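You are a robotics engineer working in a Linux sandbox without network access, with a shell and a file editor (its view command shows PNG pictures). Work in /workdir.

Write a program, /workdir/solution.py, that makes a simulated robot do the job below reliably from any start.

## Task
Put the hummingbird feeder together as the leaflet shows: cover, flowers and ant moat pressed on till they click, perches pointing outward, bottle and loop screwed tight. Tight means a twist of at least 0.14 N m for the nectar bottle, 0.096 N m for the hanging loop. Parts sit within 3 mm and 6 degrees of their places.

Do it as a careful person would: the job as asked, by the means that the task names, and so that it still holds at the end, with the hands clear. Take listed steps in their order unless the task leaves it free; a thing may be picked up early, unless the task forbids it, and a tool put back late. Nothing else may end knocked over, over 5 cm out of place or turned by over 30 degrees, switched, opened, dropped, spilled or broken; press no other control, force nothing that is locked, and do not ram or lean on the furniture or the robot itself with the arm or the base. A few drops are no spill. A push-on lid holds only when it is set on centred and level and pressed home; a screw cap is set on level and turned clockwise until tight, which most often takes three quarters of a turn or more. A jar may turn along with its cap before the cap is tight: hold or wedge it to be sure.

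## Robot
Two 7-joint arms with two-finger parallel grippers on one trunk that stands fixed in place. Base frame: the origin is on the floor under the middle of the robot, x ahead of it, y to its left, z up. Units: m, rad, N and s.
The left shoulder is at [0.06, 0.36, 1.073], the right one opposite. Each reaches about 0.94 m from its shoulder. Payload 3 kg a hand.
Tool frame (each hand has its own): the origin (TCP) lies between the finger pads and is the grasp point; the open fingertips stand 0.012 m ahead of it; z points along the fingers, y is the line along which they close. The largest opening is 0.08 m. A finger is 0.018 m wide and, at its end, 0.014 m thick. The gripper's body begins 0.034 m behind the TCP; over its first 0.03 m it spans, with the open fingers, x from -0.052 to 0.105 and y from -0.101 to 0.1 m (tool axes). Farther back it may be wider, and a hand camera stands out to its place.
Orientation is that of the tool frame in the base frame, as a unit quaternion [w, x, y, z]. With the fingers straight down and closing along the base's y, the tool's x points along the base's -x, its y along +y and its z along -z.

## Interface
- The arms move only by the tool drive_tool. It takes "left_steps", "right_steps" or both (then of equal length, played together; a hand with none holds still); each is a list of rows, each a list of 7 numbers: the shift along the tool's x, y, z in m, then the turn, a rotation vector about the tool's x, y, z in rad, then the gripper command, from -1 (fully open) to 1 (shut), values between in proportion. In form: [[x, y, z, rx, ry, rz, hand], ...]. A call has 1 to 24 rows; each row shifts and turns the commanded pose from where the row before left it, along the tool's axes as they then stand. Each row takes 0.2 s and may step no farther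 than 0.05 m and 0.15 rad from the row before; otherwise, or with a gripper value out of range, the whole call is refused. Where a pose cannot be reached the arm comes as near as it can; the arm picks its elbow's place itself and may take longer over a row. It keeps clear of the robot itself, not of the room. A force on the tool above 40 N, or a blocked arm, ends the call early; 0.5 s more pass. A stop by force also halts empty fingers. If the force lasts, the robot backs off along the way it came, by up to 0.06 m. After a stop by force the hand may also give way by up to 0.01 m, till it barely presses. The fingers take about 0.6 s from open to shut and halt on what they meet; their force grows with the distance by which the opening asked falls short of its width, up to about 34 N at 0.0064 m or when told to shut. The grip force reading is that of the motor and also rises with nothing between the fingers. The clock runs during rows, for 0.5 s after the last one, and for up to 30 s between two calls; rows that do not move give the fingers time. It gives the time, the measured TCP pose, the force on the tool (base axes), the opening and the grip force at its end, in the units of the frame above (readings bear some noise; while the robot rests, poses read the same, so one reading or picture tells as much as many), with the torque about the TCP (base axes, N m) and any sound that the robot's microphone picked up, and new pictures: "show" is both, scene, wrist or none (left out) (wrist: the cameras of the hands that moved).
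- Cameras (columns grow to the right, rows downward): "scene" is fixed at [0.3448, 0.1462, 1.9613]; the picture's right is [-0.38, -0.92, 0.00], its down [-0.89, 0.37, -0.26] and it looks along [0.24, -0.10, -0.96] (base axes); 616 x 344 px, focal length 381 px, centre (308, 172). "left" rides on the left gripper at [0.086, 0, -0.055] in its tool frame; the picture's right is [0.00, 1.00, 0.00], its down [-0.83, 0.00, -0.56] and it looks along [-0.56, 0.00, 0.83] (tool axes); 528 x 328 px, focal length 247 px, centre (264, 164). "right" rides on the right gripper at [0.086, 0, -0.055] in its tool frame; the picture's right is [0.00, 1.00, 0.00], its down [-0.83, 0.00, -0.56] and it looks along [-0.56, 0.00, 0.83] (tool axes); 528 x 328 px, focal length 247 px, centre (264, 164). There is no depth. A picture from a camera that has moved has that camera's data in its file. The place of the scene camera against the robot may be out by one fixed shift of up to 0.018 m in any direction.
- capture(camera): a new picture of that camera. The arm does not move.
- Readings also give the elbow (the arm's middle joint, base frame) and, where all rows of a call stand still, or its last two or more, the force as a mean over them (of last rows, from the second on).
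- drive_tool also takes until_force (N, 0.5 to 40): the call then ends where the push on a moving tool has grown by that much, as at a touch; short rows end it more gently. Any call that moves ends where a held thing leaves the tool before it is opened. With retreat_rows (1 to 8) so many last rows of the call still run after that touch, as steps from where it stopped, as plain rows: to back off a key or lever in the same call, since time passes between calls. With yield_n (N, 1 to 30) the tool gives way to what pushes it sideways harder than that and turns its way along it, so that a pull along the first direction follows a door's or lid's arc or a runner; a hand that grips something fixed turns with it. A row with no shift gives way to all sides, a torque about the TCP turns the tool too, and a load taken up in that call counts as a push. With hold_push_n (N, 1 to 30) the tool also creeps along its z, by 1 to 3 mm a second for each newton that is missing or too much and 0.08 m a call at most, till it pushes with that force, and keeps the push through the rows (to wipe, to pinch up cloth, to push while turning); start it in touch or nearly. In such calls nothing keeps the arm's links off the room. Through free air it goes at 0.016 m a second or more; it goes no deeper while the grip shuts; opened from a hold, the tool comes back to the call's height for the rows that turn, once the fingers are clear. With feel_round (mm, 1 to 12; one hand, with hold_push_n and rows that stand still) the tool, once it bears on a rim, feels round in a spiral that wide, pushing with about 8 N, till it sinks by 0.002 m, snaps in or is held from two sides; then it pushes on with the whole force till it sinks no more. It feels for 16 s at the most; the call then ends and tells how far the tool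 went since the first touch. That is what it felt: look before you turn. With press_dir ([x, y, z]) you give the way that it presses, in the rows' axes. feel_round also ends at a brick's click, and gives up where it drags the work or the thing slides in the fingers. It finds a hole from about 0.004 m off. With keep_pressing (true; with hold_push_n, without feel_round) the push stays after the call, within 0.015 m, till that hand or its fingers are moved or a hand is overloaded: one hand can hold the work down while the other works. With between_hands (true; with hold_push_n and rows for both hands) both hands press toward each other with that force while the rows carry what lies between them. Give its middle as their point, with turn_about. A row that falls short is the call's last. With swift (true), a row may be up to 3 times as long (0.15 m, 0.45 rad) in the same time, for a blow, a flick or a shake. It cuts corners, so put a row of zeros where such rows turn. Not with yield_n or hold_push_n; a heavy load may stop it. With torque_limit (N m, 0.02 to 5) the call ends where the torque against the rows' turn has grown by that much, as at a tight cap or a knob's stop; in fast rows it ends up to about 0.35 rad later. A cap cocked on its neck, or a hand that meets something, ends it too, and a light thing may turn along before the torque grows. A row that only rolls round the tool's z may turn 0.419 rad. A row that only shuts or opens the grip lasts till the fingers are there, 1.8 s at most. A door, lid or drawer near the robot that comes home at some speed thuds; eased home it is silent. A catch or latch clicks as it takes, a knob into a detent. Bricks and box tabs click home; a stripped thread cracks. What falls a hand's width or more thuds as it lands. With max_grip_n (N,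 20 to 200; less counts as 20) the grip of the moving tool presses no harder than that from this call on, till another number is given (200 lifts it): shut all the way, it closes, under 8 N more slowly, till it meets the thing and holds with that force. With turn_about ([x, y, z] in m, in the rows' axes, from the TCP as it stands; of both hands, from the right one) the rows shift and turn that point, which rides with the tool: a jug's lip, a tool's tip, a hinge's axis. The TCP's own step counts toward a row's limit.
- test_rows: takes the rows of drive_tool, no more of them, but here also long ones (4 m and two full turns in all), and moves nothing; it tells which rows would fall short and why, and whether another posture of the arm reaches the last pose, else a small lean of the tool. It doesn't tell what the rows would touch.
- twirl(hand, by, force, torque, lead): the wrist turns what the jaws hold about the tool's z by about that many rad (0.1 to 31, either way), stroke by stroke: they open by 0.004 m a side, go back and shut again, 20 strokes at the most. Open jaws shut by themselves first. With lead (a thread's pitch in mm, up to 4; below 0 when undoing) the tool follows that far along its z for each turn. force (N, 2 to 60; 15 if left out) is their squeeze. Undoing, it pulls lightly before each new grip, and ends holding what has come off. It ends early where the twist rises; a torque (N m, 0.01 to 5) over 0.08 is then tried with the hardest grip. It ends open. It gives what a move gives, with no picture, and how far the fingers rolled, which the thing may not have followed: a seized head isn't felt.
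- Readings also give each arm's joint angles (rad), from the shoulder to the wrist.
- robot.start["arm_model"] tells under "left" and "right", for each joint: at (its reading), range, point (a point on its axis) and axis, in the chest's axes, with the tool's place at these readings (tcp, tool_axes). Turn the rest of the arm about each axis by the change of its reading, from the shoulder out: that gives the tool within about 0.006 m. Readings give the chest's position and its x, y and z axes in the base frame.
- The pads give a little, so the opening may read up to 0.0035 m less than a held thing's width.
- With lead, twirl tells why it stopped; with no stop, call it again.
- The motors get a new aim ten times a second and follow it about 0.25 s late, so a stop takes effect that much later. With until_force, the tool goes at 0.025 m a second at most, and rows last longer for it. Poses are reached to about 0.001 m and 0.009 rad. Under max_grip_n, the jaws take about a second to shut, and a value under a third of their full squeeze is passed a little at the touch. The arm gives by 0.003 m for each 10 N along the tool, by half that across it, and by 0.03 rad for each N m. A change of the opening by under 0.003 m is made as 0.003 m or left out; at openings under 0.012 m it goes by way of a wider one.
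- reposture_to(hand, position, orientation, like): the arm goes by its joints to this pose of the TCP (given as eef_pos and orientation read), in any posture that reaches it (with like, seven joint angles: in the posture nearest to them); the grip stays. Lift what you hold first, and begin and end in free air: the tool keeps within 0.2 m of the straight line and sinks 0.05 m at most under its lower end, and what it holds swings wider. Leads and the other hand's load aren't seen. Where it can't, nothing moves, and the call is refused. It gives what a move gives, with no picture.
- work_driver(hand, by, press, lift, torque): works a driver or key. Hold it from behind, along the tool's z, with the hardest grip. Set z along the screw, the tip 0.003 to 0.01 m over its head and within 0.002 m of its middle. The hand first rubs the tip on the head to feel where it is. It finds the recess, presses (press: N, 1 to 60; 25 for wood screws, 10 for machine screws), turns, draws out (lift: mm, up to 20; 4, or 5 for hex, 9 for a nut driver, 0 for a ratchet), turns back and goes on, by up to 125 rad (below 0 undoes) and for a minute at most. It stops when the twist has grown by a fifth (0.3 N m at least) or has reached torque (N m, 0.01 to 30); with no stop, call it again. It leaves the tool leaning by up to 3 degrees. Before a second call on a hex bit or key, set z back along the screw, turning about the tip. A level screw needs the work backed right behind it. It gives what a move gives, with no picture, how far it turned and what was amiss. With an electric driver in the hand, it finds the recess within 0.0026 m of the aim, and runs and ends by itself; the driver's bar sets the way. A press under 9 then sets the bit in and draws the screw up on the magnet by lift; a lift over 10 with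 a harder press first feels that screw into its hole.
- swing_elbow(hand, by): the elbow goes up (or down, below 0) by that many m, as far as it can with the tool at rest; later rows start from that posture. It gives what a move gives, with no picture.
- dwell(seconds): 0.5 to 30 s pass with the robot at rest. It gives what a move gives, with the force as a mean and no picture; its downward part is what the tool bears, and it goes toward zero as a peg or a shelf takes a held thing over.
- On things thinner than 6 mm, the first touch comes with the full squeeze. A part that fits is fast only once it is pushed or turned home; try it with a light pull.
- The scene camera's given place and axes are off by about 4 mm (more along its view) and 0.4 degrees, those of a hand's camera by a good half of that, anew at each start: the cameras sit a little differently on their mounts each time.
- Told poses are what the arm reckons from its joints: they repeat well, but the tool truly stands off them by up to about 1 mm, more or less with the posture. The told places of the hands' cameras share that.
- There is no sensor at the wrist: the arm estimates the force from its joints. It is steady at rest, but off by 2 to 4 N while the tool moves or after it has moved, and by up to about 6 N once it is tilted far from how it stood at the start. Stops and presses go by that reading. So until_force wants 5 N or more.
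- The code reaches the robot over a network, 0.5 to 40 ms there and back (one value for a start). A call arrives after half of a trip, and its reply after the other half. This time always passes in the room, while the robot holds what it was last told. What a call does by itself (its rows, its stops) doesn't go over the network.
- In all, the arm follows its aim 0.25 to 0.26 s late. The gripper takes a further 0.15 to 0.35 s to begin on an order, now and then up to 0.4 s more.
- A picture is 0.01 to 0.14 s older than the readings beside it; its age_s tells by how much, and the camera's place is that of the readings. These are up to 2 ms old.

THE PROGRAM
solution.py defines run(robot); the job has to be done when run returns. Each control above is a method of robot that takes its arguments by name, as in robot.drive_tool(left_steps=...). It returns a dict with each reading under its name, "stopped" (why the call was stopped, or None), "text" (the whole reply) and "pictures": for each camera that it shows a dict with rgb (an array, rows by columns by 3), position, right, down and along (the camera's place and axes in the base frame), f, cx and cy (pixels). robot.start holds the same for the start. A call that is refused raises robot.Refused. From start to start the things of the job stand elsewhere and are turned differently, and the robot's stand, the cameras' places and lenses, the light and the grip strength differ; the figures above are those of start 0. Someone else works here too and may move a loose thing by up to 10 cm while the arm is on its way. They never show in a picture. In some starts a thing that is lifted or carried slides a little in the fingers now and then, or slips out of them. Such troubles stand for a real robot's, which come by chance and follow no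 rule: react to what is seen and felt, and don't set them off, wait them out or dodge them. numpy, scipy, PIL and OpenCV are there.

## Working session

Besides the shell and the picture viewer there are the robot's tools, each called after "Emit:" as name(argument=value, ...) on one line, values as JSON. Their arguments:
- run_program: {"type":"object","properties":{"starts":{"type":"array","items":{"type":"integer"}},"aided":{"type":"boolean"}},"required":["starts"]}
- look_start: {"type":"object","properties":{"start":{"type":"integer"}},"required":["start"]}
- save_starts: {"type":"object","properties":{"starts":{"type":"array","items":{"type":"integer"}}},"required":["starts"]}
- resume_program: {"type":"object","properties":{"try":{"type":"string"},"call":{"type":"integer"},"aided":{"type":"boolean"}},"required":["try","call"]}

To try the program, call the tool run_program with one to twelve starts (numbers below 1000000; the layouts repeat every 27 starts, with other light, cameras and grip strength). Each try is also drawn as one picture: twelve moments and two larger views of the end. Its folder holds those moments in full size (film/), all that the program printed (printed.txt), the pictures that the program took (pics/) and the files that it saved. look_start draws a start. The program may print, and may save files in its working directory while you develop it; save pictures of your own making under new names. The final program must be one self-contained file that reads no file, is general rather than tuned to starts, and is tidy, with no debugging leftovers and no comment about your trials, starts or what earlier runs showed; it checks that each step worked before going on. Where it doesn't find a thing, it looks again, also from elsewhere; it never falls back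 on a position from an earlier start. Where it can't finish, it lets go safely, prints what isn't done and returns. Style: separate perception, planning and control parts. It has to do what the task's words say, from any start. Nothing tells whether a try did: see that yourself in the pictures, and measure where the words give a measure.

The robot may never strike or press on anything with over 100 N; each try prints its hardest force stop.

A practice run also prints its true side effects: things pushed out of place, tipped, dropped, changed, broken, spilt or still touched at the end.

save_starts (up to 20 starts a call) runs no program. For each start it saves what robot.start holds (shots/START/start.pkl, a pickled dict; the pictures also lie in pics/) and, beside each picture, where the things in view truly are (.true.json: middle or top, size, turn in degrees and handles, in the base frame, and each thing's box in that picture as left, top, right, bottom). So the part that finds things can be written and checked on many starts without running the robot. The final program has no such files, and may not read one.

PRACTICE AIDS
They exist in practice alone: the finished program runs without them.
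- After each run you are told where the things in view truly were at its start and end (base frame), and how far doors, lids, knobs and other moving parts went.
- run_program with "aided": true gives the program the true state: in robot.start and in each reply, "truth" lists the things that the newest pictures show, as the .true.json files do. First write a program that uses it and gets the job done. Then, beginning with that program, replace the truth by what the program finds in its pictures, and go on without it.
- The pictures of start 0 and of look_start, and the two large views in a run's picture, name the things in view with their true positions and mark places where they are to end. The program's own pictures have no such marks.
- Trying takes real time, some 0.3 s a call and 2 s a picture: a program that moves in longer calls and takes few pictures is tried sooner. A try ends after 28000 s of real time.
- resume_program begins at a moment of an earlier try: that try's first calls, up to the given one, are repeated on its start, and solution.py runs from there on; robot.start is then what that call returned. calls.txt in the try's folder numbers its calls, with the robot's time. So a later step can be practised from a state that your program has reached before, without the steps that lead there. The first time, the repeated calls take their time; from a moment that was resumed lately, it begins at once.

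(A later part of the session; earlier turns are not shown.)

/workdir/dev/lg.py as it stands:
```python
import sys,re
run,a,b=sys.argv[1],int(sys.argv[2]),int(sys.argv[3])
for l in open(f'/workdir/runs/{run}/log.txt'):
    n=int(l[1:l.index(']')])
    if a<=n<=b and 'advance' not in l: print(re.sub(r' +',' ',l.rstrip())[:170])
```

```bash
cd /workdir/dev; ls; wc -l src/*; cp -r src src_bak8; python lg.py 044_start78 470 560 | cut -c1-220 | head -150
```

```text
a.png
a1.py
a2.py
a3.py
b.png
b1.py
b2.py
b3.py
build.py
c1.py
c2.py
caps.py
crop.py
d1.py
d2.py
d3.py
d4.py
d5.py
e1.py
e2.py
e3.py
e4.py
e5.py
e6.py
e7.py
e8.py
e9.py
ed.py
f1.py
f10.py
f11.py
f12.py
f2.py
f3.py
f4.py
f5.py
f6.py
f7.py
f8.py
f9.py
fit0.py
g1.py
g2.py
g3.py
g4.py
g5.py
h1.py
h2.py
h3.py
i1.py
i2.py
i3.py
i4.py
i5.py
i6.py
i7.py
i8.py
i9.py
ld.py
lg.py
lib0.py
lib1.py
m1.py
m2.py
m3.py
m4.py
m5.py
o0.txt
o1.py
o1.txt
o2.txt
p_elbow.py
p_trim.py
prog.py
r1.py
r2.py
r3.py
r4.py
r5.py
r5a.txt
r5b.txt
resume.pkl
rs.py
scene0.png
scene1.png
scene2.png
sheet.py
smoke.py
src
src_bak1
src_bak2
src_bak3
src_bak4
src_bak5
src_bak6
src_bak7
st.py
sv.py
t1.py
t2.py
t3.py
t4.py
t5.py
t6.py
t7.py
t8.py
tab.py
tail.py
v1.py
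v2.py
v3.py
v4.py
v5.py
v6.py
verdict.py
x1.pkl
x1.py
x2.pkl
x2.py
x3.pkl
x3.py
x3full.py
x4.py
x5.pkl
x5.py
y1.py
y2.py
z1.py
z10.py
z2.py
z3.py
z4.py
z5.py
z6.py
z7.py
z8.py
z9.py
   118 src/00_geometry.py
   201 src/10_parts.py
   866 src/20_perception.py
   658 src/30_planning.py
   152 src/40_control.py
   429 src/50_job.py
  2424 total
[476] held [ 1.6 -0.2 -0.7] [ 0.1 -0.9 0.1] w 0.0505 err [-0.5 0.5 1.3] yaw 0.4 tilt 1/0 0.66/192
[476] feeder bottle turn -0.0 [ 0.5989 -0.0645 0.918 ] err [-1.1 0.5 1. ] yaw -2.9 tilt 0/0 0.68/233
[481] press 6 0.7 False
[482] press 14 1.6 False
[483] text ['heard: snap']
[483] press 21 0.3 True
[487] feeder bottle turn -0.0 [ 0.5995 -0.0636 0.918 ] err [-0.5 0.4 1. ] yaw -2.9 tilt 0/0 0.88/110
[487] confirm err [-0.5 0.4 1. ] yaw 0.1 tilt 0/0 rel -32.3 0.61/201
[487] MOVE right loop seat cost 1.3 [ 0.565 -0.384] -> [ 0.599 -0.064] pitch 20 t1161
[489] feeder cover turn -0.1 [ 0.5996 -0.0636 0.908 ] err [-0.4 0.4 2. ] yaw -0.0 tilt 0/0 0.90/331
[489] MOVE right loop seat cost 1.3 [ 0.565 -0.384] -> [ 0.6 -0.064] pitch 20 t1164
[492] measure loop err [ 0.1 -0.5 0.9] yaw -0.3 tilt 106/106 0.41/131 0.34/131 0.39/141
[500] text ['stopped in row 7 (right hand): the held thing left the tool; the commanded pose is now the measured one']
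[500] ! carry_out a part has slipped out of the right hand
[500] SETBACK a part has slipped out of the right hand
[501] text ['heard: thud, thud, thud']
[521] stock top 0.886
[525] call swing_elbow left [ 0. -0.7 0.1 2.3 0.1 1.5 0.1]
[540] stock top 0.886
[540] strays loo[ 0.589 -0.134 0.905]
[549] inspect loop 4 askew True fitted False [ 0.594 -0.132 0.903] lean 66 err [141.8 641.6 895.9] yaw -2.2 tilt 83/106 0.40/119 0.42/158 0.33/131
[549] MOVE right loop lay cost 3.0 [ 0.594 -0.132] -> [ 0.622 -0.178] pitch 54 t1340
[553] measure loop err [145. 641.8 895.9] yaw -4.4 tilt 83/106 0.51/77
[558] press 6 -4.0 True
[558] slide from [ 0.5893 -0.1376 0.9228] False
[559] slid to [ 0.6313 -0.1794 0.9221] [0.7, -1.1, 1.6]
```

```bash
cd /workdir/dev; cat src/50_job.py
```

```text
Load = namedtuple("Load", "arm part grasp origin")      # the origin is the tool's pose at the pick

SETBACKS = (Trouble, ValueError, cv2.error)     # the last two come from a picture that has nothing to measure


class Job:
    # Places of a hand from its shoulder: ahead, inward, up.
    STATIONS = ((0.42, -0.04, 0.10), (0.60, -0.04, 0.14), (0.60, 0.21, 0.14), (0.42, 0.21, 0.10))
    MORE_STATIONS = ((0.33, 0.08, 0.16), (0.50, -0.12, 0.18), (0.66, 0.08, 0.15), (0.52, 0.36, 0.16))
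    PARKING = (0.36, -0.05, 0.09)
    MOST_SETBACKS = 12      # while one part is put in its place
    MOST_STEPS = 200
    MOST_SKEW = 2.5         # that is left to a perch

    def __init__(self, robot):
        self.arms = {side: Arm(robot, side) for side in ("left", "right")}
        self.scene = self.planner = self.load = None
        self.active = None      # the arm that is out of its parking place
        self.witness = None     # the arm that has just measured the feeder
        self.screwed = 0.0      # how far the part that was last put on has been screwed
        self.tight = []
        self.trimmed = []       # the perches that have been seen to since the feeder was last touched
        self.spare_turns = 4    # quarter turns of the whole feeder, to get at a crooked perch
        self.turn_owed = 0.0    # how far at least the feeder is still to be turned for that
        self.setbacks = Counter()       # by the number of parts that were in place

    # ------------------------------------------------------------ the order of work

    def assemble(self):
        for _ in range(self.MOST_STEPS):
            try:
                if not self.advance():
                    return
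            except SETBACKS as trouble:
                self.recover(trouble)
        raise Trouble("the work makes no headway")

    def undone(self):
        """The kinds of parts that are not yet all in place and tight."""
        return [kind for kind in KINDS if not self.scene or len(self.scene.fitted(kind)) < kind.count
                or kind in TOP_GRIPS and self.scene.fitted(kind)[0] not in self.tight]

    def advance(self):
        """Does the next step of the leaflet; tells whether there was one."""
        if self.scene is None:
            self.survey()
        if self.scene.site is None:
            self.scene.site = self.planner.choose_site()
            for loop in self.scene.lying(LOOP):     # from afar it is hard to tell which way it lies
                loop.doubtful = all(apart(loop.middle, arm.reach.shoulder) > 0.8 for arm in self.arms.values())
        doubtful, undone = [part for part in self.scene.loose if part.doubtful], self.undone()
        if doubtful:
            self.inspect(doubtful[0])
        elif undone and self.scene.lying(undone[0]):
            self.carry_out(self.planner.next_move(undone[0]))
        elif undone:
            self.tighten(self.scene.fitted(undone[0])[0])
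        elif jolted := [perch for perch in self.scene.fitted(PERCH) if perch not in self.trimmed]:
            self.trim(jolted[0])
        else:
            self.park()
            return False
        return True

    def recover(self, trouble):
        """Empties the hand and takes stock again."""
        stage = len(self.scene.feeder) if self.scene else 0
        while self.setbacks[stage] < self.MOST_SETBACKS:
            self.setbacks[stage] += 1
            print(f"Setback: {trouble}. Looking again.")
            try:
                self.let_go()
                self.survey()
                return
            except SETBACKS as further:
                trouble = further
        raise trouble

    def let_go(self):
        """Puts back what is held, opens the hand and draws it away."""
        arm = self.active
        if arm is None:
            return
        arm.play([arm.STILL] * 5)       # emptied fingers take a moment to shut
        if self.load and arm.holds(self.load.grasp.width):
            arm.play(arm.steps([raised(arm.pose, 0.03)]))
            self.travel(arm, raised(self.load.origin, Planner.HOVER))
            arm.feel(self.load.origin, 7, 0.003)
        self.load = None
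        arm.set_opening(min(arm.width + 0.012, FULL_OPENING) if arm.opening == 0 else arm.opening)
        if self.scene and arm.pose[2, 3] < self.scene.top.height + 0.24:
            arm.play(arm.steps([backed(arm.pose, 0.05)]))
        self.park()

    # ------------------------------------------------------------ getting about

    def travel(self, arm, goal, opening=None):
        if self.active is not arm:
            self.park()
        self.active = arm
        arm.opening = opening or arm.opening
        if not self.load:
            arm.lift_elbow()
        if self.scene is None:
            arm.follow(arm.reach.between(arm.pose, goal))
            return
        boxes, carried = gripper_boxes(opening or arm.width), [self.load.part] if self.load else []
        if self.load:
            points = moved(inverse(self.load.grasp.pose), self.load.part.kind.points)
            boxes = np.r_[boxes, [np.c_[points.min(axis=0), points.max(axis=0)]]]
        arm.follow(self.planner.obstacles(*carried).route(arm.reach, arm.pose, goal, boxes, bool(carried)) or [goal])

    def park(self):
        if self.active:
            self.travel(self.active, self.active.reach.station(*self.PARKING), FULL_OPENING)
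            self.active.unwind()
        self.active = None

    # ------------------------------------------------------------ looking

    def survey(self):
        """Finds everything from above, and from more places if something is missing."""
        views, self.witness = [], None
        for stations in (self.STATIONS, self.MORE_STATIONS):
            for arm in self.arms.values():
                for station in stations:
                    self.travel(arm, arm.reach.station(*station), FULL_OPENING)
                    views.append(arm.look())
            try:
                if self.scene is None or self.scene.site is None:
                    self.scene = Scene(find_top(views))
                    self.planner = Planner(self.scene, [arm.reach for arm in self.arms.values()])
            except Trouble:
                if stations is self.MORE_STATIONS:
                    raise
                continue
            self.scene.take_stock(views)
            if not self.scene.missing():
                return
        if self.scene.site is None:
            raise Trouble(f"not in sight: {', '.join(kind.name for kind in self.scene.missing())}")
        self.scene.find_strays(views)

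    def look_from(self, arm, poses):
        views = []
        for pose in poses:
            self.travel(arm, pose, FULL_OPENING)
            views.append(arm.look(self.scene.top))
        return views

    def inspect(self, part):
        """Looks at a part from several sides, with the arm that is nearer unless the other sees much more of it."""
        arm, poses = max(((arm, self.planner.viewpoints(arm.reach, part)) for arm in self.arms.values()),
                         key=lambda choice: len(choice[1]) + 2 * choice[0].calibrated
                         - 5 * apart(choice[0].reach.shoulder, part.middle))
        if not arm.calibrated:
            self.calibrate(arm)
        self.scene.inspect(self.look_from(arm, poses[::2] if len(poses) > 6 else poses), part)

    def calibrate(self, arm):
        """Measures how the camera sits on the hand, and the height of the top, from views all about a part."""
        scene = self.scene
        targets = (scene.fitted(COVER) or scene.fitted(BASE)) + [
            part for part in scene.loose if not (part.doubtful or part.askew or part.kind in (BOTTLE, LOOP))]
        choices = [(part, poses) for part in targets if len(poses := self.planner.viewpoints(arm.reach, part)) >= 5]
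        if not choices:
            return False
        target, poses = max(choices, key=lambda choice: len(choice[1]) + 60 * choice[0].kind.radius)
        views = self.look_from(arm, poses)
        with contextlib.suppress(Trouble):      # a camera that is far off its told place fits only all views together
            (scene.measure if target in scene.loose else scene.measure_feeder)(views[0], target)
        fit = fit_outlines(views, [target], scene.others(target), target.pose, (0.01, 0.01, 0.005, 0, 0, 0.05),
                           (8, 8, 5, 3, 2, 2), (0.002,) * 3 + (0.005,) * 3)
        if fit.support < 0.6:
            raise Trouble(f"the {target.kind.name} is not where it was")
        arm.mount, arm.calibrated = arm.mount @ fit.mount, True
        arm.offset = arm.offset - fit.motion[2, 3] * Z
        return True

    def look_at_feeder(self, arm):
        cover = self.scene.fitted(COVER)[0]
        for view in self.look_from(arm, self.planner.viewpoints(arm.reach, cover)[:1]):
            self.scene.measure_feeder(view, cover)
        self.witness = arm

    def check_load(self, view):
        """Measures how the held part sits between the fingers."""
        arm, part, grasp, _ = self.load
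        part.pose = arm.pose @ inverse(grasp.pose)
        part.pose = measure_held(view, part, arm.pose, self.scene.others(part))
        self.load = self.load._replace(grasp=grasp._replace(pose=inverse(part.pose) @ arm.pose))

    # ------------------------------------------------------------ moving a part

    def carry_out(self, move):
        arm, part = self.arms[move.reach.side], move.part
        if not arm.calibrated and self.calibrate(arm):
            return
        if move.seated and part.kind in (BOTTLE, MOAT, LOOP) and self.witness is not arm:   # held, they hide the feeder
            self.look_at_feeder(arm)
            return
        expected, part.doubtful = part.pose, True       # till the move has come to a good end
        self.travel(arm, backed(expected @ move.grasp.pose, Planner.STANDOFF), move.grasp.opening)
        try:
            self.scene.measure(arm.look(self.scene.top), part)
        except Trouble:
            arm.reach.shunned.append(expected @ move.grasp.pose)
            raise
        if not (within(expected, part.pose, 0.015, 20) and self.planner.allows(move)):
            part.doubtful = False
            return
        if move.grasp.width == 0:
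            self.drag(arm, part, move.grasp, (move.goal - expected)[:3, 3])
            return
        self.pick(arm, part, move.grasp)
        self.travel(arm, raised(move.goal @ move.grasp.pose, Planner.HOVER))
        self.witness, self.trimmed = None, []
        if move.seated and part.kind is not BASE:
            self.seat(move.goal)
        else:
            self.lay(move.goal)
        if move.seated:
            self.scene.count_in(part)
            self.screwed = 0.0
        else:
            part.past.append(expected)
        released = arm.pose @ inverse(self.load.grasp.pose)
        self.release()
        if move.seated:
            self.scene.confirm(arm.look(self.scene.top), part)
            if part.kind is PERCH and apart(released[:3, 3], part.position) > 0.006:
                self.scene.count_out(part)
                raise Trouble("the perch has come down beside its peg")
        elif part.askew:        # how it has toppled remains to be seen
            part.pose = part.kind.laid(part.pose, self.scene.top.height)
        else:
            part.pose = part.kind.laid(part.pose, self.scene.top.height)
            self.scene.measure(arm.look(self.scene.top), part)
            part.doubtful = False

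    @staticmethod
    def approach(arm, tool, part):
        """Brings the open fingers along the tool's axis round a part."""
        arm.follow([backed(tool, 0.06), backed(tool, 0.035)], exact=True)
        if arm.feel(tool, 8, 0.004) > 0.003 and arm.feel(tool, 8) > 0.003:
            arm.reach.shunned.append(tool)
            raise Trouble(f"something is in the way at the {part.kind.name}")

    @staticmethod
    def drag(arm, part, grasp, shift):
        """Slides a part over the ground with a fingertip that presses on it or is hooked into it."""
        tool = part.pose @ grasp.pose
        arm.follow([backed(raised(tool, 0.015), 0.03), raised(tool, 0.015)], exact=True)
        if arm.press(tool[2, 3], 6) > 0.003:
            arm.press(tool[2, 3], 6)
        arm.slide(shift, pressing=arm.pose[2, 3] > tool[2, 3] - 0.002)
        part.pose = shifted(part.pose, shift / 2)       # how far it has followed remains to be seen
        arm.follow([raised(arm.pose, 0.02), backed(raised(arm.pose, 0.02), 0.04)])

    def pick(self, arm, part, grasp):
        tool = part.pose @ grasp.pose
        self.approach(arm, tool, part)
        if not arm.grip(grasp.width):
            arm.reach.shunned.append(tool)
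            raise Trouble(f"the fingers missed the {part.kind.name}")
        miss = inverse(tool) @ arm.pose     # of this, the pads take out what lies across them
        held = grasp.pose @ frame(miss[:3, 3] * (X + Z), rotation(rotation_vector(miss[:3, :3]) * Y))
        self.load = Load(arm, part, grasp._replace(pose=held), arm.pose)
        arm.follow([raised(arm.pose, 0.02)])

    def lay(self, goal):
        arm, part, grasp, _ = self.load
        tool = goal @ grasp.pose
        arm.follow([raised(tool, 0.03)], exact=True)
        if arm.feel(tool, 6, 0.003) > 0.004 and arm.feel(tool, 7) > 0.014:
            raise Trouble(f"something is in the way of the {part.kind.name}")
        part.pose = goal

    def seat(self, goal):
        """Puts the held part onto the one that takes it, and presses it home if it is one that clicks."""
        arm, part = self.load.arm, self.load.part
        joint = JOINTS[part.kind]
        onto = self.scene.fitted(joint.onto)[0]
        seat = inverse(onto.pose) @ goal
        for _ in range(3):
            if part.kind is LOOP:       # from higher up, more of the moat shows beside the fingers
                arm.follow([raised(arm.pose, 0.027)])
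            view = arm.look(self.scene.top)
            self.check_load(view)
            self.scene.measure_feeder(view, onto, [part])
            goal = onto.pose @ seat
            tool = goal @ self.load.grasp.pose
            if not self.planner.leaves_room(part, arm.reach, tool, self.load.grasp.opening):
                raise Trouble(f"the {part.kind.name} cannot be seated as it is held")
            arm.follow([raised(tool, joint.lead + 0.008)], exact=True)
            if self.insert(arm, tool[2, 3], joint):
                part.pose = goal
                return
            arm.follow([raised(arm.pose, 0.012), raised(tool, Planner.HOVER)])
        raise Trouble(f"the {part.kind.name} does not go on")

    @staticmethod
    def insert(arm, height, joint):
        """Lowers the tool to the height at which the part is home; tells whether the part went on."""
        arm.clicked, rest = False, height + joint.rest
        if all(arm.press(rest, force) > joint.entry - joint.rest for force in (6, 9)):
            arm.search()
            if arm.pose[2, 3] > height + joint.entry and not arm.clicked:
                return False
        if not joint.clicks:
            if arm.press(rest, 9) > 0.0015:
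                arm.press(rest, 16)
            return True
        for force in (14, 21, 28, 34):
            if not arm.clicked:
                arm.press(height, force)
        return arm.clicked

    def release(self):
        arm, _, grasp, _ = self.load
        self.load = None
        arm.set_opening(grasp.opening)
        clear = raised(arm.pose, 0.008)     # level fingers would brush the part below
        arm.follow([clear, clear, backed(clear, 0.045)])

    # ------------------------------------------------------------ screwing

    def tighten(self, part):
        """Screws a part on from above, stroke by stroke."""
        kind, joint, home = part.kind, JOINTS[part.kind], part.position.copy()
        unconfirmed = kind is LOOP      # it is easily knocked off till its thread has taken
        while self.screwed < 360 * (joint.turns + 2):
            reach, tool, stroke = self.planner.screwing(part, self.active and self.active.reach)
            arm = self.arms[reach.side]
            tool = self.grip_from_above(arm, tool, part, home, unconfirmed)
            unconfirmed = False
            try:
                if self.turn_by(arm, part, stroke):
                    return
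            finally:
                arm.unhand(TOP_GRIPS[kind].opening, joint.press)
                arm.follow([raised(frame(tool[:3, 3], arm.pose[:3, :3]), 0.035)])
        raise Trouble(f"the {kind.name} does not come tight")

    def grip_from_above(self, arm, tool, part, home, unconfirmed):
        """Grips a standing part, a little toward its home lest the feeder creep away; gives the tool's pose."""
        scene, top_grip = self.scene, TOP_GRIPS[part.kind]
        self.travel(arm, raised(tool, 0.035), top_grip.opening)
        view = arm.look(scene.top)
        scene.measure_feeder(view, scene.feeder[0])
        if unconfirmed:
            scene.confirm(view, part)
        homeward = np.clip(0.6 * (home - part.position), -0.0012, 0.0012)
        tool = shifted(tool, (part.position + homeward - tool[:3, 3]) * (X + Y))
        arm.follow([raised(tool, 0.03)], exact=True)
        if arm.feel(tool, 8, 0.004) > 0.003 and arm.feel(tool, 8) > 0.003:
            raise Trouble(f"something is in the way at the {part.kind.name}")
        if not arm.grip(top_grip.width):
            raise Trouble(f"the fingers missed the {part.kind.name}")
        return tool

    def turn_by(self, arm, part, stroke):
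        """Turns the gripped part; tells whether it is tight, as it is when the feeder turns along under the press."""
        scene, joint = self.scene, JOINTS[part.kind]
        top, full = scene.fitted(joint.onto)[0].position[2] + seats(part.kind)[0][2, 3], 360 * joint.turns
        run_up = 15 * int(np.clip((full - 45 - self.screwed) // 15, 0, stroke // 15))
        for angle in [run_up] * (run_up > 0) + [15] * ((stroke - run_up) // 15):
            arm.screw(angle, joint.press)
            slip = -scene.measure_feeder(arm.look(scene.top), scene.feeder[0])
            self.screwed += angle - slip
            part.pose = turned(part.pose, slip - angle)
            part.pose[2, 3] = top - joint.depth * min(self.screwed / full, 1)
            if angle == 15 and slip > 6 and arm.bearing > 0.7 * joint.press:
                self.tight.append(part)
                self.turn_owed -= slip
                if part.kind is not LOOP or self.turn_owed <= 0 and scene.stands_diagonally():
                    return True
        return False

    # ------------------------------------------------------------ the last touch

    def trim(self, perch):
        """Looks whether a perch, which has some play on its peg, still points straight out; nudges it till it does."""
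        scene, shortfalls, way = self.scene, Counter(), None        # of the nudges so far, by their way
        reach, outlook = self.planner.outlook(perch, self.active and self.active.reach)
        for tries_left in reversed(range(7)):
            scene.confirm(*self.look_from(self.arms[reach.side], [outlook]), perch)
            skew = scene.skew(perch)
            shortfalls[way] -= skew
            way = -np.sign(skew)
            if abs(skew) < self.MOST_SKEW or not tries_left or not self.nudge(perch, way, shortfalls[way] - skew):
                break
        self.trimmed.append(perch)
        if abs(skew) > 4.5 and self.spare_turns:     # tightening again brings it round to the arms
            self.spare_turns, self.turn_owed = self.spare_turns - 1, 45
            self.tight, self.trimmed = scene.fitted(BOTTLE), []

    def nudge(self, perch, way, angle):
        """Turns a perch with a fingertip against the end of its bar; tells whether an arm gets there."""
        move = self.planner.nudging(perch, way)
        if move.cost == math.inf:
            return False
        arm, self.trimmed = self.arms[move.reach.side], []
        if not arm.calibrated:
            self.calibrate(arm)
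        self.travel(arm, backed(move.part.pose @ move.grasp.pose, Planner.STANDOFF), move.grasp.opening)
        self.scene.confirm(arm.look(self.scene.top), perch)
        start = perch.pose @ frame(-way * Planner.NUDGE_GAP * Y) @ move.grasp.pose
        self.approach(arm, start, perch)
        arm.play(arm.steps([turned(perch.pose, angle) @ move.grasp.pose], 0.001))
        arm.follow([start, start, backed(start, Planner.STANDOFF)])
        perch.pose = turned(perch.pose, -self.scene.skew(perch))
        return True


def run(robot):
    job = Job(robot)
    try:
        job.assemble()
    except SETBACKS as trouble:
        undone = ", ".join(kind.name for kind in job.undone())
        print(f"Giving up: {trouble}. Not done: {undone or 'the last check of the perches'}.")
        try:
            job.let_go()
        except Trouble as further:
            print(f"The hands are not clear: {further}.")
    else:
        crooked = any(abs(job.scene.skew(perch)) > 6 for perch in job.scene.fitted(PERCH))
        print("Not done: a perch does not point straight out." if crooked else "The feeder is put together.")
```

```bash
cd /workdir/dev; cat src/00_geometry.py src/10_parts.py src/40_control.py
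```

```text
"""Puts the hummingbird feeder together in the order of its leaflet.

Perception  finds the top, the leaflet and the parts in the hand cameras' pictures.
Planning    chooses grasps, places and ways that the arms reach and that touch nothing else.
Control     moves the arms, picks, presses and screws, and checks every step.

Lengths are in metres and angles in degrees. A pose is a 4 x 4 matrix.
"""
import contextlib
import itertools
import math
from collections import Counter, namedtuple
from functools import cache, cached_property

import cv2
import numpy as np
from scipy.spatial import ConvexHull, KDTree
from scipy.spatial.transform import Rotation

# ======================================================================================
# Geometry
# ======================================================================================

X, Y, Z = np.eye(3)


def frame(position=(0, 0, 0), axes=np.eye(3)):
    pose = np.eye(4)
    pose[:3, :3], pose[:3, 3] = axes, position
    return pose


def rotation(vector):
    """The rotation matrix of a rotation vector given in rad."""
    return cv2.Rodrigues(np.asarray(vector, float))[0]


def rotation_vector(axes):
    return Rotation.from_matrix(axes).as_rotvec()


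def turn(axis, angle):
    return frame(axes=rotation(axis * math.radians(angle)))


def inverse(pose):
    return np.linalg.inv(pose)


def moved(pose, points):
    return points @ pose[:3, :3].T + pose[:3, 3]


def shifted(pose, shift):
    return frame(shift) @ pose


def raised(pose, height):
    return shifted(pose, height * Z)


def turned(pose, angle, centre=None):
    """The pose turned about the vertical through a centre, by default its own origin."""
    centre = pose[:3, 3] if centre is None else centre
    return frame(centre) @ turn(Z, angle) @ frame(-centre) @ pose


def azimuth(vector):
    return math.degrees(math.atan2(vector[1], vector[0]))


def polar(radius, angle):
    return radius * np.array([math.cos(math.radians(angle)), math.sin(math.radians(angle)), 0])


def wrapped(angle, period=360):
    return (angle + period / 2) % period - period / 2


def unit(vector):
    return vector / max(np.linalg.norm(vector), 1e-12)


def angle_between(a, b):
    return math.degrees(math.acos(np.clip(unit(a) @ unit(b), -1, 1)))


def apart(a, b):
    """The horizontal distance between two points."""
    return math.hypot(a[0] - b[0], a[1] - b[1])


def within(pose, other, distance, angle):
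    change = inverse(pose) @ other
    return np.linalg.norm(change[:3, 3]) < distance and np.linalg.norm(rotation_vector(change[:3, :3])) < math.radians(angle)


def box(xs, ys, zs):
    return np.array(list(itertools.product(xs, ys, zs)), float)


def lathe(profile, sides=48):
    """Points on the rings (radius, height) of a body of revolution."""
    a = np.arange(sides) * 2 * np.pi / sides
    return np.vstack([np.c_[r * np.cos(a), r * np.sin(a), np.full(sides, z)] for r, z in profile])


def capsule(a, b, radius):
    k = np.arange(48) + 0.5
    z = 1 - k / 24
    ball = radius * np.c_[np.sqrt(1 - z * z) * np.cos(2.4 * k), np.sqrt(1 - z * z) * np.sin(2.4 * k), z]
    return np.vstack([ball + a, ball + b])


def around(points, count):
    return [moved(turn(Z, 360 * k / count), points) for k in range(count)]


# ======================================================================================
# The parts of the kit and the gripper
# ======================================================================================

# A convex piece. Only the outlines of sharp pieces are used to measure a pose.
Solid = namedtuple("Solid", "points colour sharp", defaults=[True])

TAB_RADIUS = 0.0738     # of the square pegs on the base's four tabs
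PEG_RADIUS = 0.046      # of the four round pegs on the cover
PEG = lathe([(0.0035, 0.010), (0.0035, 0.017)], 24) + PEG_RADIUS * X
SOCKET = lathe([(0.0245, 0.010), (0.0245, 0.027)])      # of the cover, for the bottle
BAR_END, BAR_RADIUS = np.array([0.0265, 0.0155, 0.0025]), 0.0025     # of a perch
RING_HEIGHT = 0.0252    # of the middle of the loop's ring over the mouth of its nut
RING = [RING_HEIGHT * Z + 0.0115 * np.array([math.cos(a), 0, math.sin(a)]) for a in np.arange(17) * np.pi / 8]


class Kind:
    """A kind of part. Its origin is the middle of its underside as it sits in the feeder."""

    def __init__(self, name, count, colour, symmetry, solids, rest=np.eye(4), spins=(0,), hollow=None):
        self.name, self.count, self.colour, self.solids = name, count, colour, solids
        self.symmetry = symmetry    # the turn after which it looks the same as it lies; 0 if round
        self.rest = rest            # its pose as it lies, from the point of the top under its middle
        self.spins = spins          # the turns about its own axis in which it lies as well
        self.hollow = hollow        # tells by radius and height where the fingers can reach into it
        self.points = np.vstack([solid.points for solid in solids])
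        self.radius = np.linalg.norm(moved(rest, self.points)[:, :2], axis=1).max()

    @cached_property
    def cloud(self):
        """Points a few millimetres apart that fill the part."""
        random = np.random.default_rng(0)
        mixed = [self.points]
        for solid in self.solids:
            a, b = solid.points[random.integers(len(solid.points), size=(2, 3000))]
            mixed.append(a + (b - a) * random.random((3000, 1)))
        mixed = np.vstack(mixed)
        if self.hollow:
            mixed = mixed[~self.hollow(np.hypot(mixed[:, 0], mixed[:, 1]), mixed[:, 2])]
        step = 0.003 if self.radius < 0.035 else 0.007
        return mixed[np.unique(np.round(mixed / step), axis=0, return_index=True)[1]]

    @cached_property
    def middle(self):
        return self.cloud.mean(axis=0)

    @cached_property
    def rests(self):
        return np.array([self.rest @ turn(Z, spin) for spin in self.spins])

    def lean(self, up):
        """How far the part is from lying as it should, when these directions of its own frame point up."""
        return np.degrees(np.arccos(np.clip(up @ self.rests[:, 2, :3].T, -1, 1).max(axis=-1)))

    def toppled(self, ups):
        """The directions that point up once the part, let go with some others up, has come to rest."""
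        hull = self.points[ConvexHull(self.points).vertices] - self.middle
        for _ in range(100):
            lowest = hull[(ups @ hull.T).argmin(axis=1)]
            lever = lowest - ups * (lowest * ups).sum(axis=1, keepdims=True)
            ups = ups + 0.03 * lever / (np.linalg.norm(lever, axis=1, keepdims=True) + 0.0005)
            ups /= np.linalg.norm(ups, axis=1, keepdims=True)
        return ups

    def laid(self, pose, height):
        """The nearest pose in which the part lies as it should on a top at some height."""
        rest = self.rests[(self.rests[:, 2, :3] @ pose[2, :3]).argmax()]
        level = turn(Z, azimuth((pose @ inverse(rest))[:3, 0])) @ self.rest
        return shifted(level, (moved(pose, self.middle) - moved(level, self.middle)) * (X + Y) + height * Z)


BASE = Kind("base", 1, "red", 90, [
    Solid(lathe([(0.062, 0.025), (0.062, 0.0257)], 96), "red"),
    Solid(lathe([(0.056, 0.001), (0.0612, 0.010), (0.0615, 0.024)]), "red", False),
    *(Solid(tab, "red") for tab in around(box((0.05, 0.0812), (-0.0074, 0.0074), (0, 0.0059)), 4)),
    *(Solid(peg, "red") for peg in around(box((-0.0028, 0.0028), (-0.0028, 0.0028), (0.006, 0.0169))
                                          + TAB_RADIUS * X, 4))],
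    hollow=lambda radius, height: (height > 0.002) & (radius < 0.054 + 0.2 * height))
PERCH = Kind("perch", 4, "black", 360, [
    Solid(box((-0.0067, 0.0067), (-0.0068, 0.0068), (0.0002, 0.0166)), "black"),
    Solid(box((0, 0.0265), (-0.0021, 0.0021), (0.0004, 0.0045)), "black"),
    Solid(capsule(BAR_END * (1, -1, 1), BAR_END, BAR_RADIUS), "black")])
COVER = Kind("cover", 1, "red", 0, [
    Solid(lathe([(0.0628, 0.007), (0.0628, 0.008)], 96), "red"),
    Solid(lathe([(0.058, 0.001), (0.061, 0.010)]), "red", False),
    Solid(SOCKET, "red", False),
    *(Solid(peg, "red", False) for peg in around(PEG, 4))])
FLOWER = Kind("flower", 4, "yellow", 72, [
    Solid(lathe([(0.0088, 0.0003), (0.0088, 0.0113)], 32), "yellow"),
    *(Solid(petal, "yellow") for petal in around(lathe([(0.006, 0.0123), (0.006, 0.0141)], 24) + 0.0076 * X, 5))])
BOTTLE = Kind("bottle", 1, "clear", 360, [
    Solid(lathe([(0.0212, 0), (0.0212, 0.0194)]), "clear"),
    Solid(lathe([(0.0212, 0.0194), (0.028, 0.0306), (0.028, 0.0932), (0.0209, 0.1059)]), "clear"),
    Solid(lathe([(0.0136, 0.1059), (0.0136, 0.1085)]), "red"),
    Solid(lathe([(0.0035, 0.1085), (0.0035, 0.118)], 24), "red")],
    rest=frame((-0.059, 0, 0.0277)) @ turn(Y, 90), spins=range(0, 360, 5))
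MOAT = Kind("moat", 1, "green", 0, [
    Solid(lathe([(0.0216, 0), (0.024, 0.0043), (0.0249, 0.011), (0.0258, 0.0234)], 64), "green"),
    Solid(lathe([(0.003, 0.026), (0.003, 0.035)], 16), "metal", False)])
LOOP = Kind("loop", 1, "black", 360, [
    Solid(lathe([(0.0098, 0), (0.0098, 0.0113)], 24), "black"),
    *(Solid(capsule(a, b, 0.0026), "black") for a, b in zip(RING, RING[1:]))],
    rest=frame((-0.018, 0, 0.0133)) @ turn(Y, 106) @ turn(Z, 90), spins=(0, 12, -12, 24, -24, 180, 192, 168, 204, 156))
KINDS = (BASE, PERCH, COVER, FLOWER, BOTTLE, MOAT, LOOP)

# How a part joins the one it sits on. Lead, entry and rest are its heights over its seat when it first meets that
# part, when it has surely found its way, and when it has slid on. From there it is left, or pressed till it
# clicks, or screwed down by a depth in so many turns under a press.
Joint = namedtuple("Joint", "onto lead entry rest clicks depth turns press", defaults=[0, False, 0, 0, 0])
JOINTS = {PERCH: Joint(BASE, 0.0116, 0.009),
          COVER: Joint(BASE, 0.008, 0.005, 0.002, clicks=True),
          FLOWER: Joint(COVER, 0.0075, 0.0045, 0.0015, clicks=True),
          BOTTLE: Joint(COVER, 0.0092, 0.0046, depth=0.008, turns=2, press=22),
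          MOAT: Joint(BOTTLE, 0.0105, 0.006, 0.0013, clicks=True),
          LOOP: Joint(MOAT, 0.007, 0.004, depth=0.003, turns=3, press=16)}


def seats(kind):
    """The poses at which a part may be put on, in the frame of the part it sits on."""
    if kind is PERCH:
        return [turn(Z, angle) @ frame((TAB_RADIUS, 0, 0.006)) for angle in range(0, 360, 90)]
    if kind is COVER:       # a little anticlockwise, as it gives way when the bottle is tightened
        return [frame(0.022 * Z) @ turn(Z, angle + 1.5) for angle in range(0, 360, 90)]
    if kind is FLOWER:
        return [frame(polar(PEG_RADIUS, angle) + 0.0095 * Z) @ turn(Z, petal)
                for angle in range(0, 360, 90) for petal in range(0, 360, 72)]
    height = {BOTTLE: 0.018, MOAT: 0.1075, LOOP: 0.029}[kind]
    return [frame(height * Z) @ turn(Z, angle) for angle in range(0, 360, 15)]


class Part:
    def __init__(self, kind, pose, doubtful=False):
        self.kind, self.pose = kind, pose
        self.doubtful = doubtful    # whether it may have fallen since it was last seen from close by
        self.askew = False          # whether it lies on the wrong side, or on another part
        self.past = []              # the poses that it has been moved from

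    @property
    def position(self):
        return self.pose[:3, 3]

    @property
    def middle(self):
        return moved(self.pose, self.kind.middle)

    @property
    def cloud(self):
        return moved(self.pose, self.kind.cloud)

    @property
    def footing(self):
        """For a part that lies on the top: the level frame under its middle."""
        return self.pose @ inverse(self.kind.rest)

    @property
    def spot(self):
        """For a part that lies on the top: the point under the middle of its bulk."""
        return np.append(self.middle[:2], self.footing[2, 3])

    def has_lain(self, pose):
        """Whether the part lies, or has lain before, about like this."""
        def footing(some):
            return self.kind.laid(some, 0) @ inverse(self.kind.rest)

        return any(apart(footing(old)[:3, 3], footing(pose)[:3, 3]) < 0.02 and abs(wrapped(
            azimuth(footing(old)[:3, 0]) - azimuth(footing(pose)[:3, 0]), self.kind.symmetry or 1)) < 15
            for old in [self.pose, *self.past])

    def solids(self):
        return [solid._replace(points=moved(self.pose, solid.points)) for solid in self.kind.solids]


CAMERA = np.array([0.086, 0, -0.055])       # in the tool's frame
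CAMERA_AIM = np.array([-0.562, 0, 0.827])
FULL_OPENING, SHUT = 0.08, 0.001


def finger_shapes(opening):
    """The fingers' pads and shanks as convex pieces in the tool's frame."""
    pad = box((-0.0095, 0.0095), (-0.0005, 0.0145), (-0.0065, 0.0125))
    shank = np.vstack([box((-0.01, 0.01), (0.007, 0.016), (-0.004,)),
                       box((-0.011, 0.011), (0.011, 0.028), (-0.02, -0.04))])
    return [(piece + opening / 2 * Y) * (1, side, 1) for piece in (pad, shank) for side in (-1, 1)]


def gripper_boxes(opening):
    """The gripper as boxes [box, axis, low or high] in the tool's frame; the first two are the pads."""
    half = opening / 2
    fingers = [((-0.009, 0.009), sorted((side * (half + inner), side * (half + outer))), span)
               for inner, outer, span in ((0, 0.014, (-0.006, 0.012)), (0.008, 0.026, (-0.034, -0.008)))
               for side in (-1, 1)]
    return np.array(fingers + [
        ((-0.021, 0.021), (-0.101, 0.101), (-0.066, -0.034)),       # body
        ((-0.032, 0.032), (-0.101, 0.101), (-0.107, -0.066)),
        ((-0.052, -0.020), (-0.019, 0.019), (-0.078, -0.042)),      # box on its back
        ((0.073, 0.106), (-0.015, 0.015), (-0.078, -0.044)),        # camera
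        ((0.030, 0.080), (-0.005, 0.005), (-0.097, -0.065)),        # camera's stalk
        ((-0.025, 0.025), (-0.090, 0.090), (-0.150, -0.107)),       # wrist
        ((-0.046, 0.046), (-0.046, 0.046), (-0.270, -0.107))])


# ======================================================================================
# Control
# ======================================================================================

class Arm:
    """One arm with its gripper and its camera."""

    GIVE = 0.0003       # along the tool, for each newton
    STILL = [0.0] * 6

    def __init__(self, robot, side):
        self.robot, self.side, self.reach = robot, side, Reach(robot.start, side)
        self.reading = robot.start
        self.opening = FULL_OPENING     # as asked of the gripper
        self.clicked = False            # whether a click was heard since this was last cleared
        self.calibrated = False
        self.mount = np.eye(4)          # the camera's true pose in its told frame
        self.offset = np.zeros(3)       # from told positions to those of the scene

    @property
    def pose(self):
        w, *xyz = self.reading[f"{self.side}_orientation"]
        return frame(self.reading[f"{self.side}_eef_pos"] + self.offset, Rotation.from_quat([*xyz, w]).as_matrix())

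    @property
    def width(self):
        return self.reading[f"{self.side}_width"]

    @property
    def bearing(self):
        """The upward force on the tool."""
        return self.reading[f"{self.side}_wrist_force"][2]

    def look(self, top=None):
        picture = self.robot.capture(camera=self.side)["pictures"][self.side]
        axes = Rotation.from_matrix(np.c_[picture["right"], picture["down"], picture["along"]]).as_matrix()
        view = View(picture["rgb"], picture["f"], (picture["cx"], picture["cy"]),
                    frame(picture["position"] + self.offset, axes) @ self.mount,
                    [moved(self.pose, shape) for shape in finger_shapes(self.width)])
        if top:
            view.balance_on(top)
        return view

    def play(self, steps, openings=None, **options):
        """Runs steps of the tool, each with an opening of the fingers; tells why they were stopped, if they were."""
        rows = [[*map(float, step), float(np.clip(1 - 2 * opening / FULL_OPENING, -1, 1))]
                for step, opening in zip(steps, openings or itertools.repeat(self.opening))]
        for k in range(0, len(rows), 24):
            try:
                self.reading = self.robot.drive_tool(**{f"{self.side}_steps": rows[k:k + 24]}, **options)
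            except self.robot.Refused as refusal:
                raise Trouble(f"a move was refused: {refusal}") from refusal
            self.clicked |= "snap" in self.reading["text"]
            if stop := self.reading["stopped"]:
                if "left the tool" in stop:
                    raise Trouble(f"a part has slipped out of the {self.side} hand")
                return stop
        return None

    def steps(self, path, length=0.049):
        steps = []
        for start, goal in itertools.pairwise([self.pose, *path]):
            change = inverse(start) @ goal
            shift, spin = change[:3, 3], rotation_vector(change[:3, :3])
            count = math.ceil(max(np.linalg.norm(shift) / length, np.linalg.norm(spin) / 0.148, 1))
            steps += [[*shift @ rotation(spin * k / count) / count, *spin / count] for k in range(count)]
        return steps

    def follow(self, path, exact=False):
        """Goes through free air along poses, and corrects what is left at the last."""
        goal, tolerance = path[-1], (0.0003, 0.25) if exact else (0.003, 1.5)
        for _ in range(4):
            if stop := self.play(self.steps(path)):
                raise Trouble(f"the {self.side} arm was stopped: {stop}")
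            path = [goal]
            if within(self.pose, goal, *tolerance):
                return
        if not within(self.pose, goal, 0.003, 1.5):
            self.reach.shunned.append(goal)
            raise Trouble(f"the {self.side} arm falls short of its goal")

    def lift_elbow(self):
        """Brings the elbow back up if it has wandered aside."""
        pose = self.pose
        if np.linalg.norm(self.reach.posture(pose[:3, 3], pose[:3, 2]).elbow - self.reading[f"{self.side}_elbow"]) > 0.07:
            with contextlib.suppress(self.robot.Refused):
                self.reading = self.robot.swing_elbow(hand=self.side, by=0.3)

    def unwind(self):
        """Takes the arm back to its first posture if its shoulder has wound up."""
        first, now = (reading[f"{self.side}_joint angles"] for reading in (self.robot.start, self.reading))
        if abs(now[0] - first[0]) > 1.2:
            with contextlib.suppress(self.robot.Refused):
                self.reading = self.robot.reposture_to(
                    hand=self.side, position=list(self.reading[f"{self.side}_eef_pos"]),
                    orientation=list(self.reading[f"{self.side}_orientation"]), like=[*first[:6], now[6]])

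    def feel(self, goal, force, length=0.0015):
        """Goes slowly toward a pose till the push has grown by a force; tells how far short of it the tool is."""
        way = unit(goal[:3, 3] - self.pose[:3, 3])
        self.play(self.steps([goal], length), until_force=force)
        return (goal[:3, 3] - self.pose[:3, 3]) @ way

    def press(self, height, force):
        """Pushes straight down with a force, for the tool to end at a height; tells how far over it the tool is."""
        pose = self.pose
        self.feel(raised(pose, height - pose[2, 3] - self.GIVE * (force + 4)), force, 0.001)
        return self.pose[2, 3] - height

    def search(self):
        """Feels round in a spiral, pressing down, till a part that bears on a rim sinks in."""
        self.play([self.STILL] * 2, hold_push_n=10, feel_round=3, press_dir=(-self.pose[2, :3]).tolist())

    def slide(self, shift, pressing):
        """Moves slowly sideways, pressing down or not."""
        steps = self.steps([shifted(self.pose, shift)], 0.004)
        if pressing:
            self.play([self.STILL] * 3 + steps, hold_push_n=8, press_dir=(-self.pose[2, :3]).tolist())
        else:
            self.play(steps, until_force=12)

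    def set_opening(self, opening):
        self.opening = opening
        self.play([self.STILL])

    def close(self, width, opening):
        """Closes the fingers in small steps, so that they meet a thing of some width gently, and on to an opening."""
        openings = [*np.arange(self.opening - 0.0035, max(width - 0.005, opening + 0.003, 0.012), -0.0035), opening]
        self.opening = opening
        self.play([self.STILL] * len(openings), openings)

    def grip(self, width):
        """Shuts the fingers on a thing; tells whether it has about this width."""
        self.close(width, 0)
        return self.holds(width)

    def holds(self, width):
        return max(width - 0.007, 0.0008) < self.width < width + 0.003

    def screw(self, angle, press):
        """Turns clockwise about the tool's axis while pressing along it."""
        count = math.ceil(max(angle / 11, 4))
        turning = [[0, 0, 0, 0, 0, math.radians(angle) / count]] * count
        if stop := self.play([self.STILL] * 4 + turning, hold_push_n=press):
            raise Trouble(f"the {self.side} arm was stopped: {stop}")

    def unhand(self, opening, press):
        """Lets go after a pressing turn, and takes back what the press has wound up."""
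        self.set_opening(opening)
        self.play([[0, 0, -2 * self.GIVE * press - 0.004, 0, 0, 0]])
```

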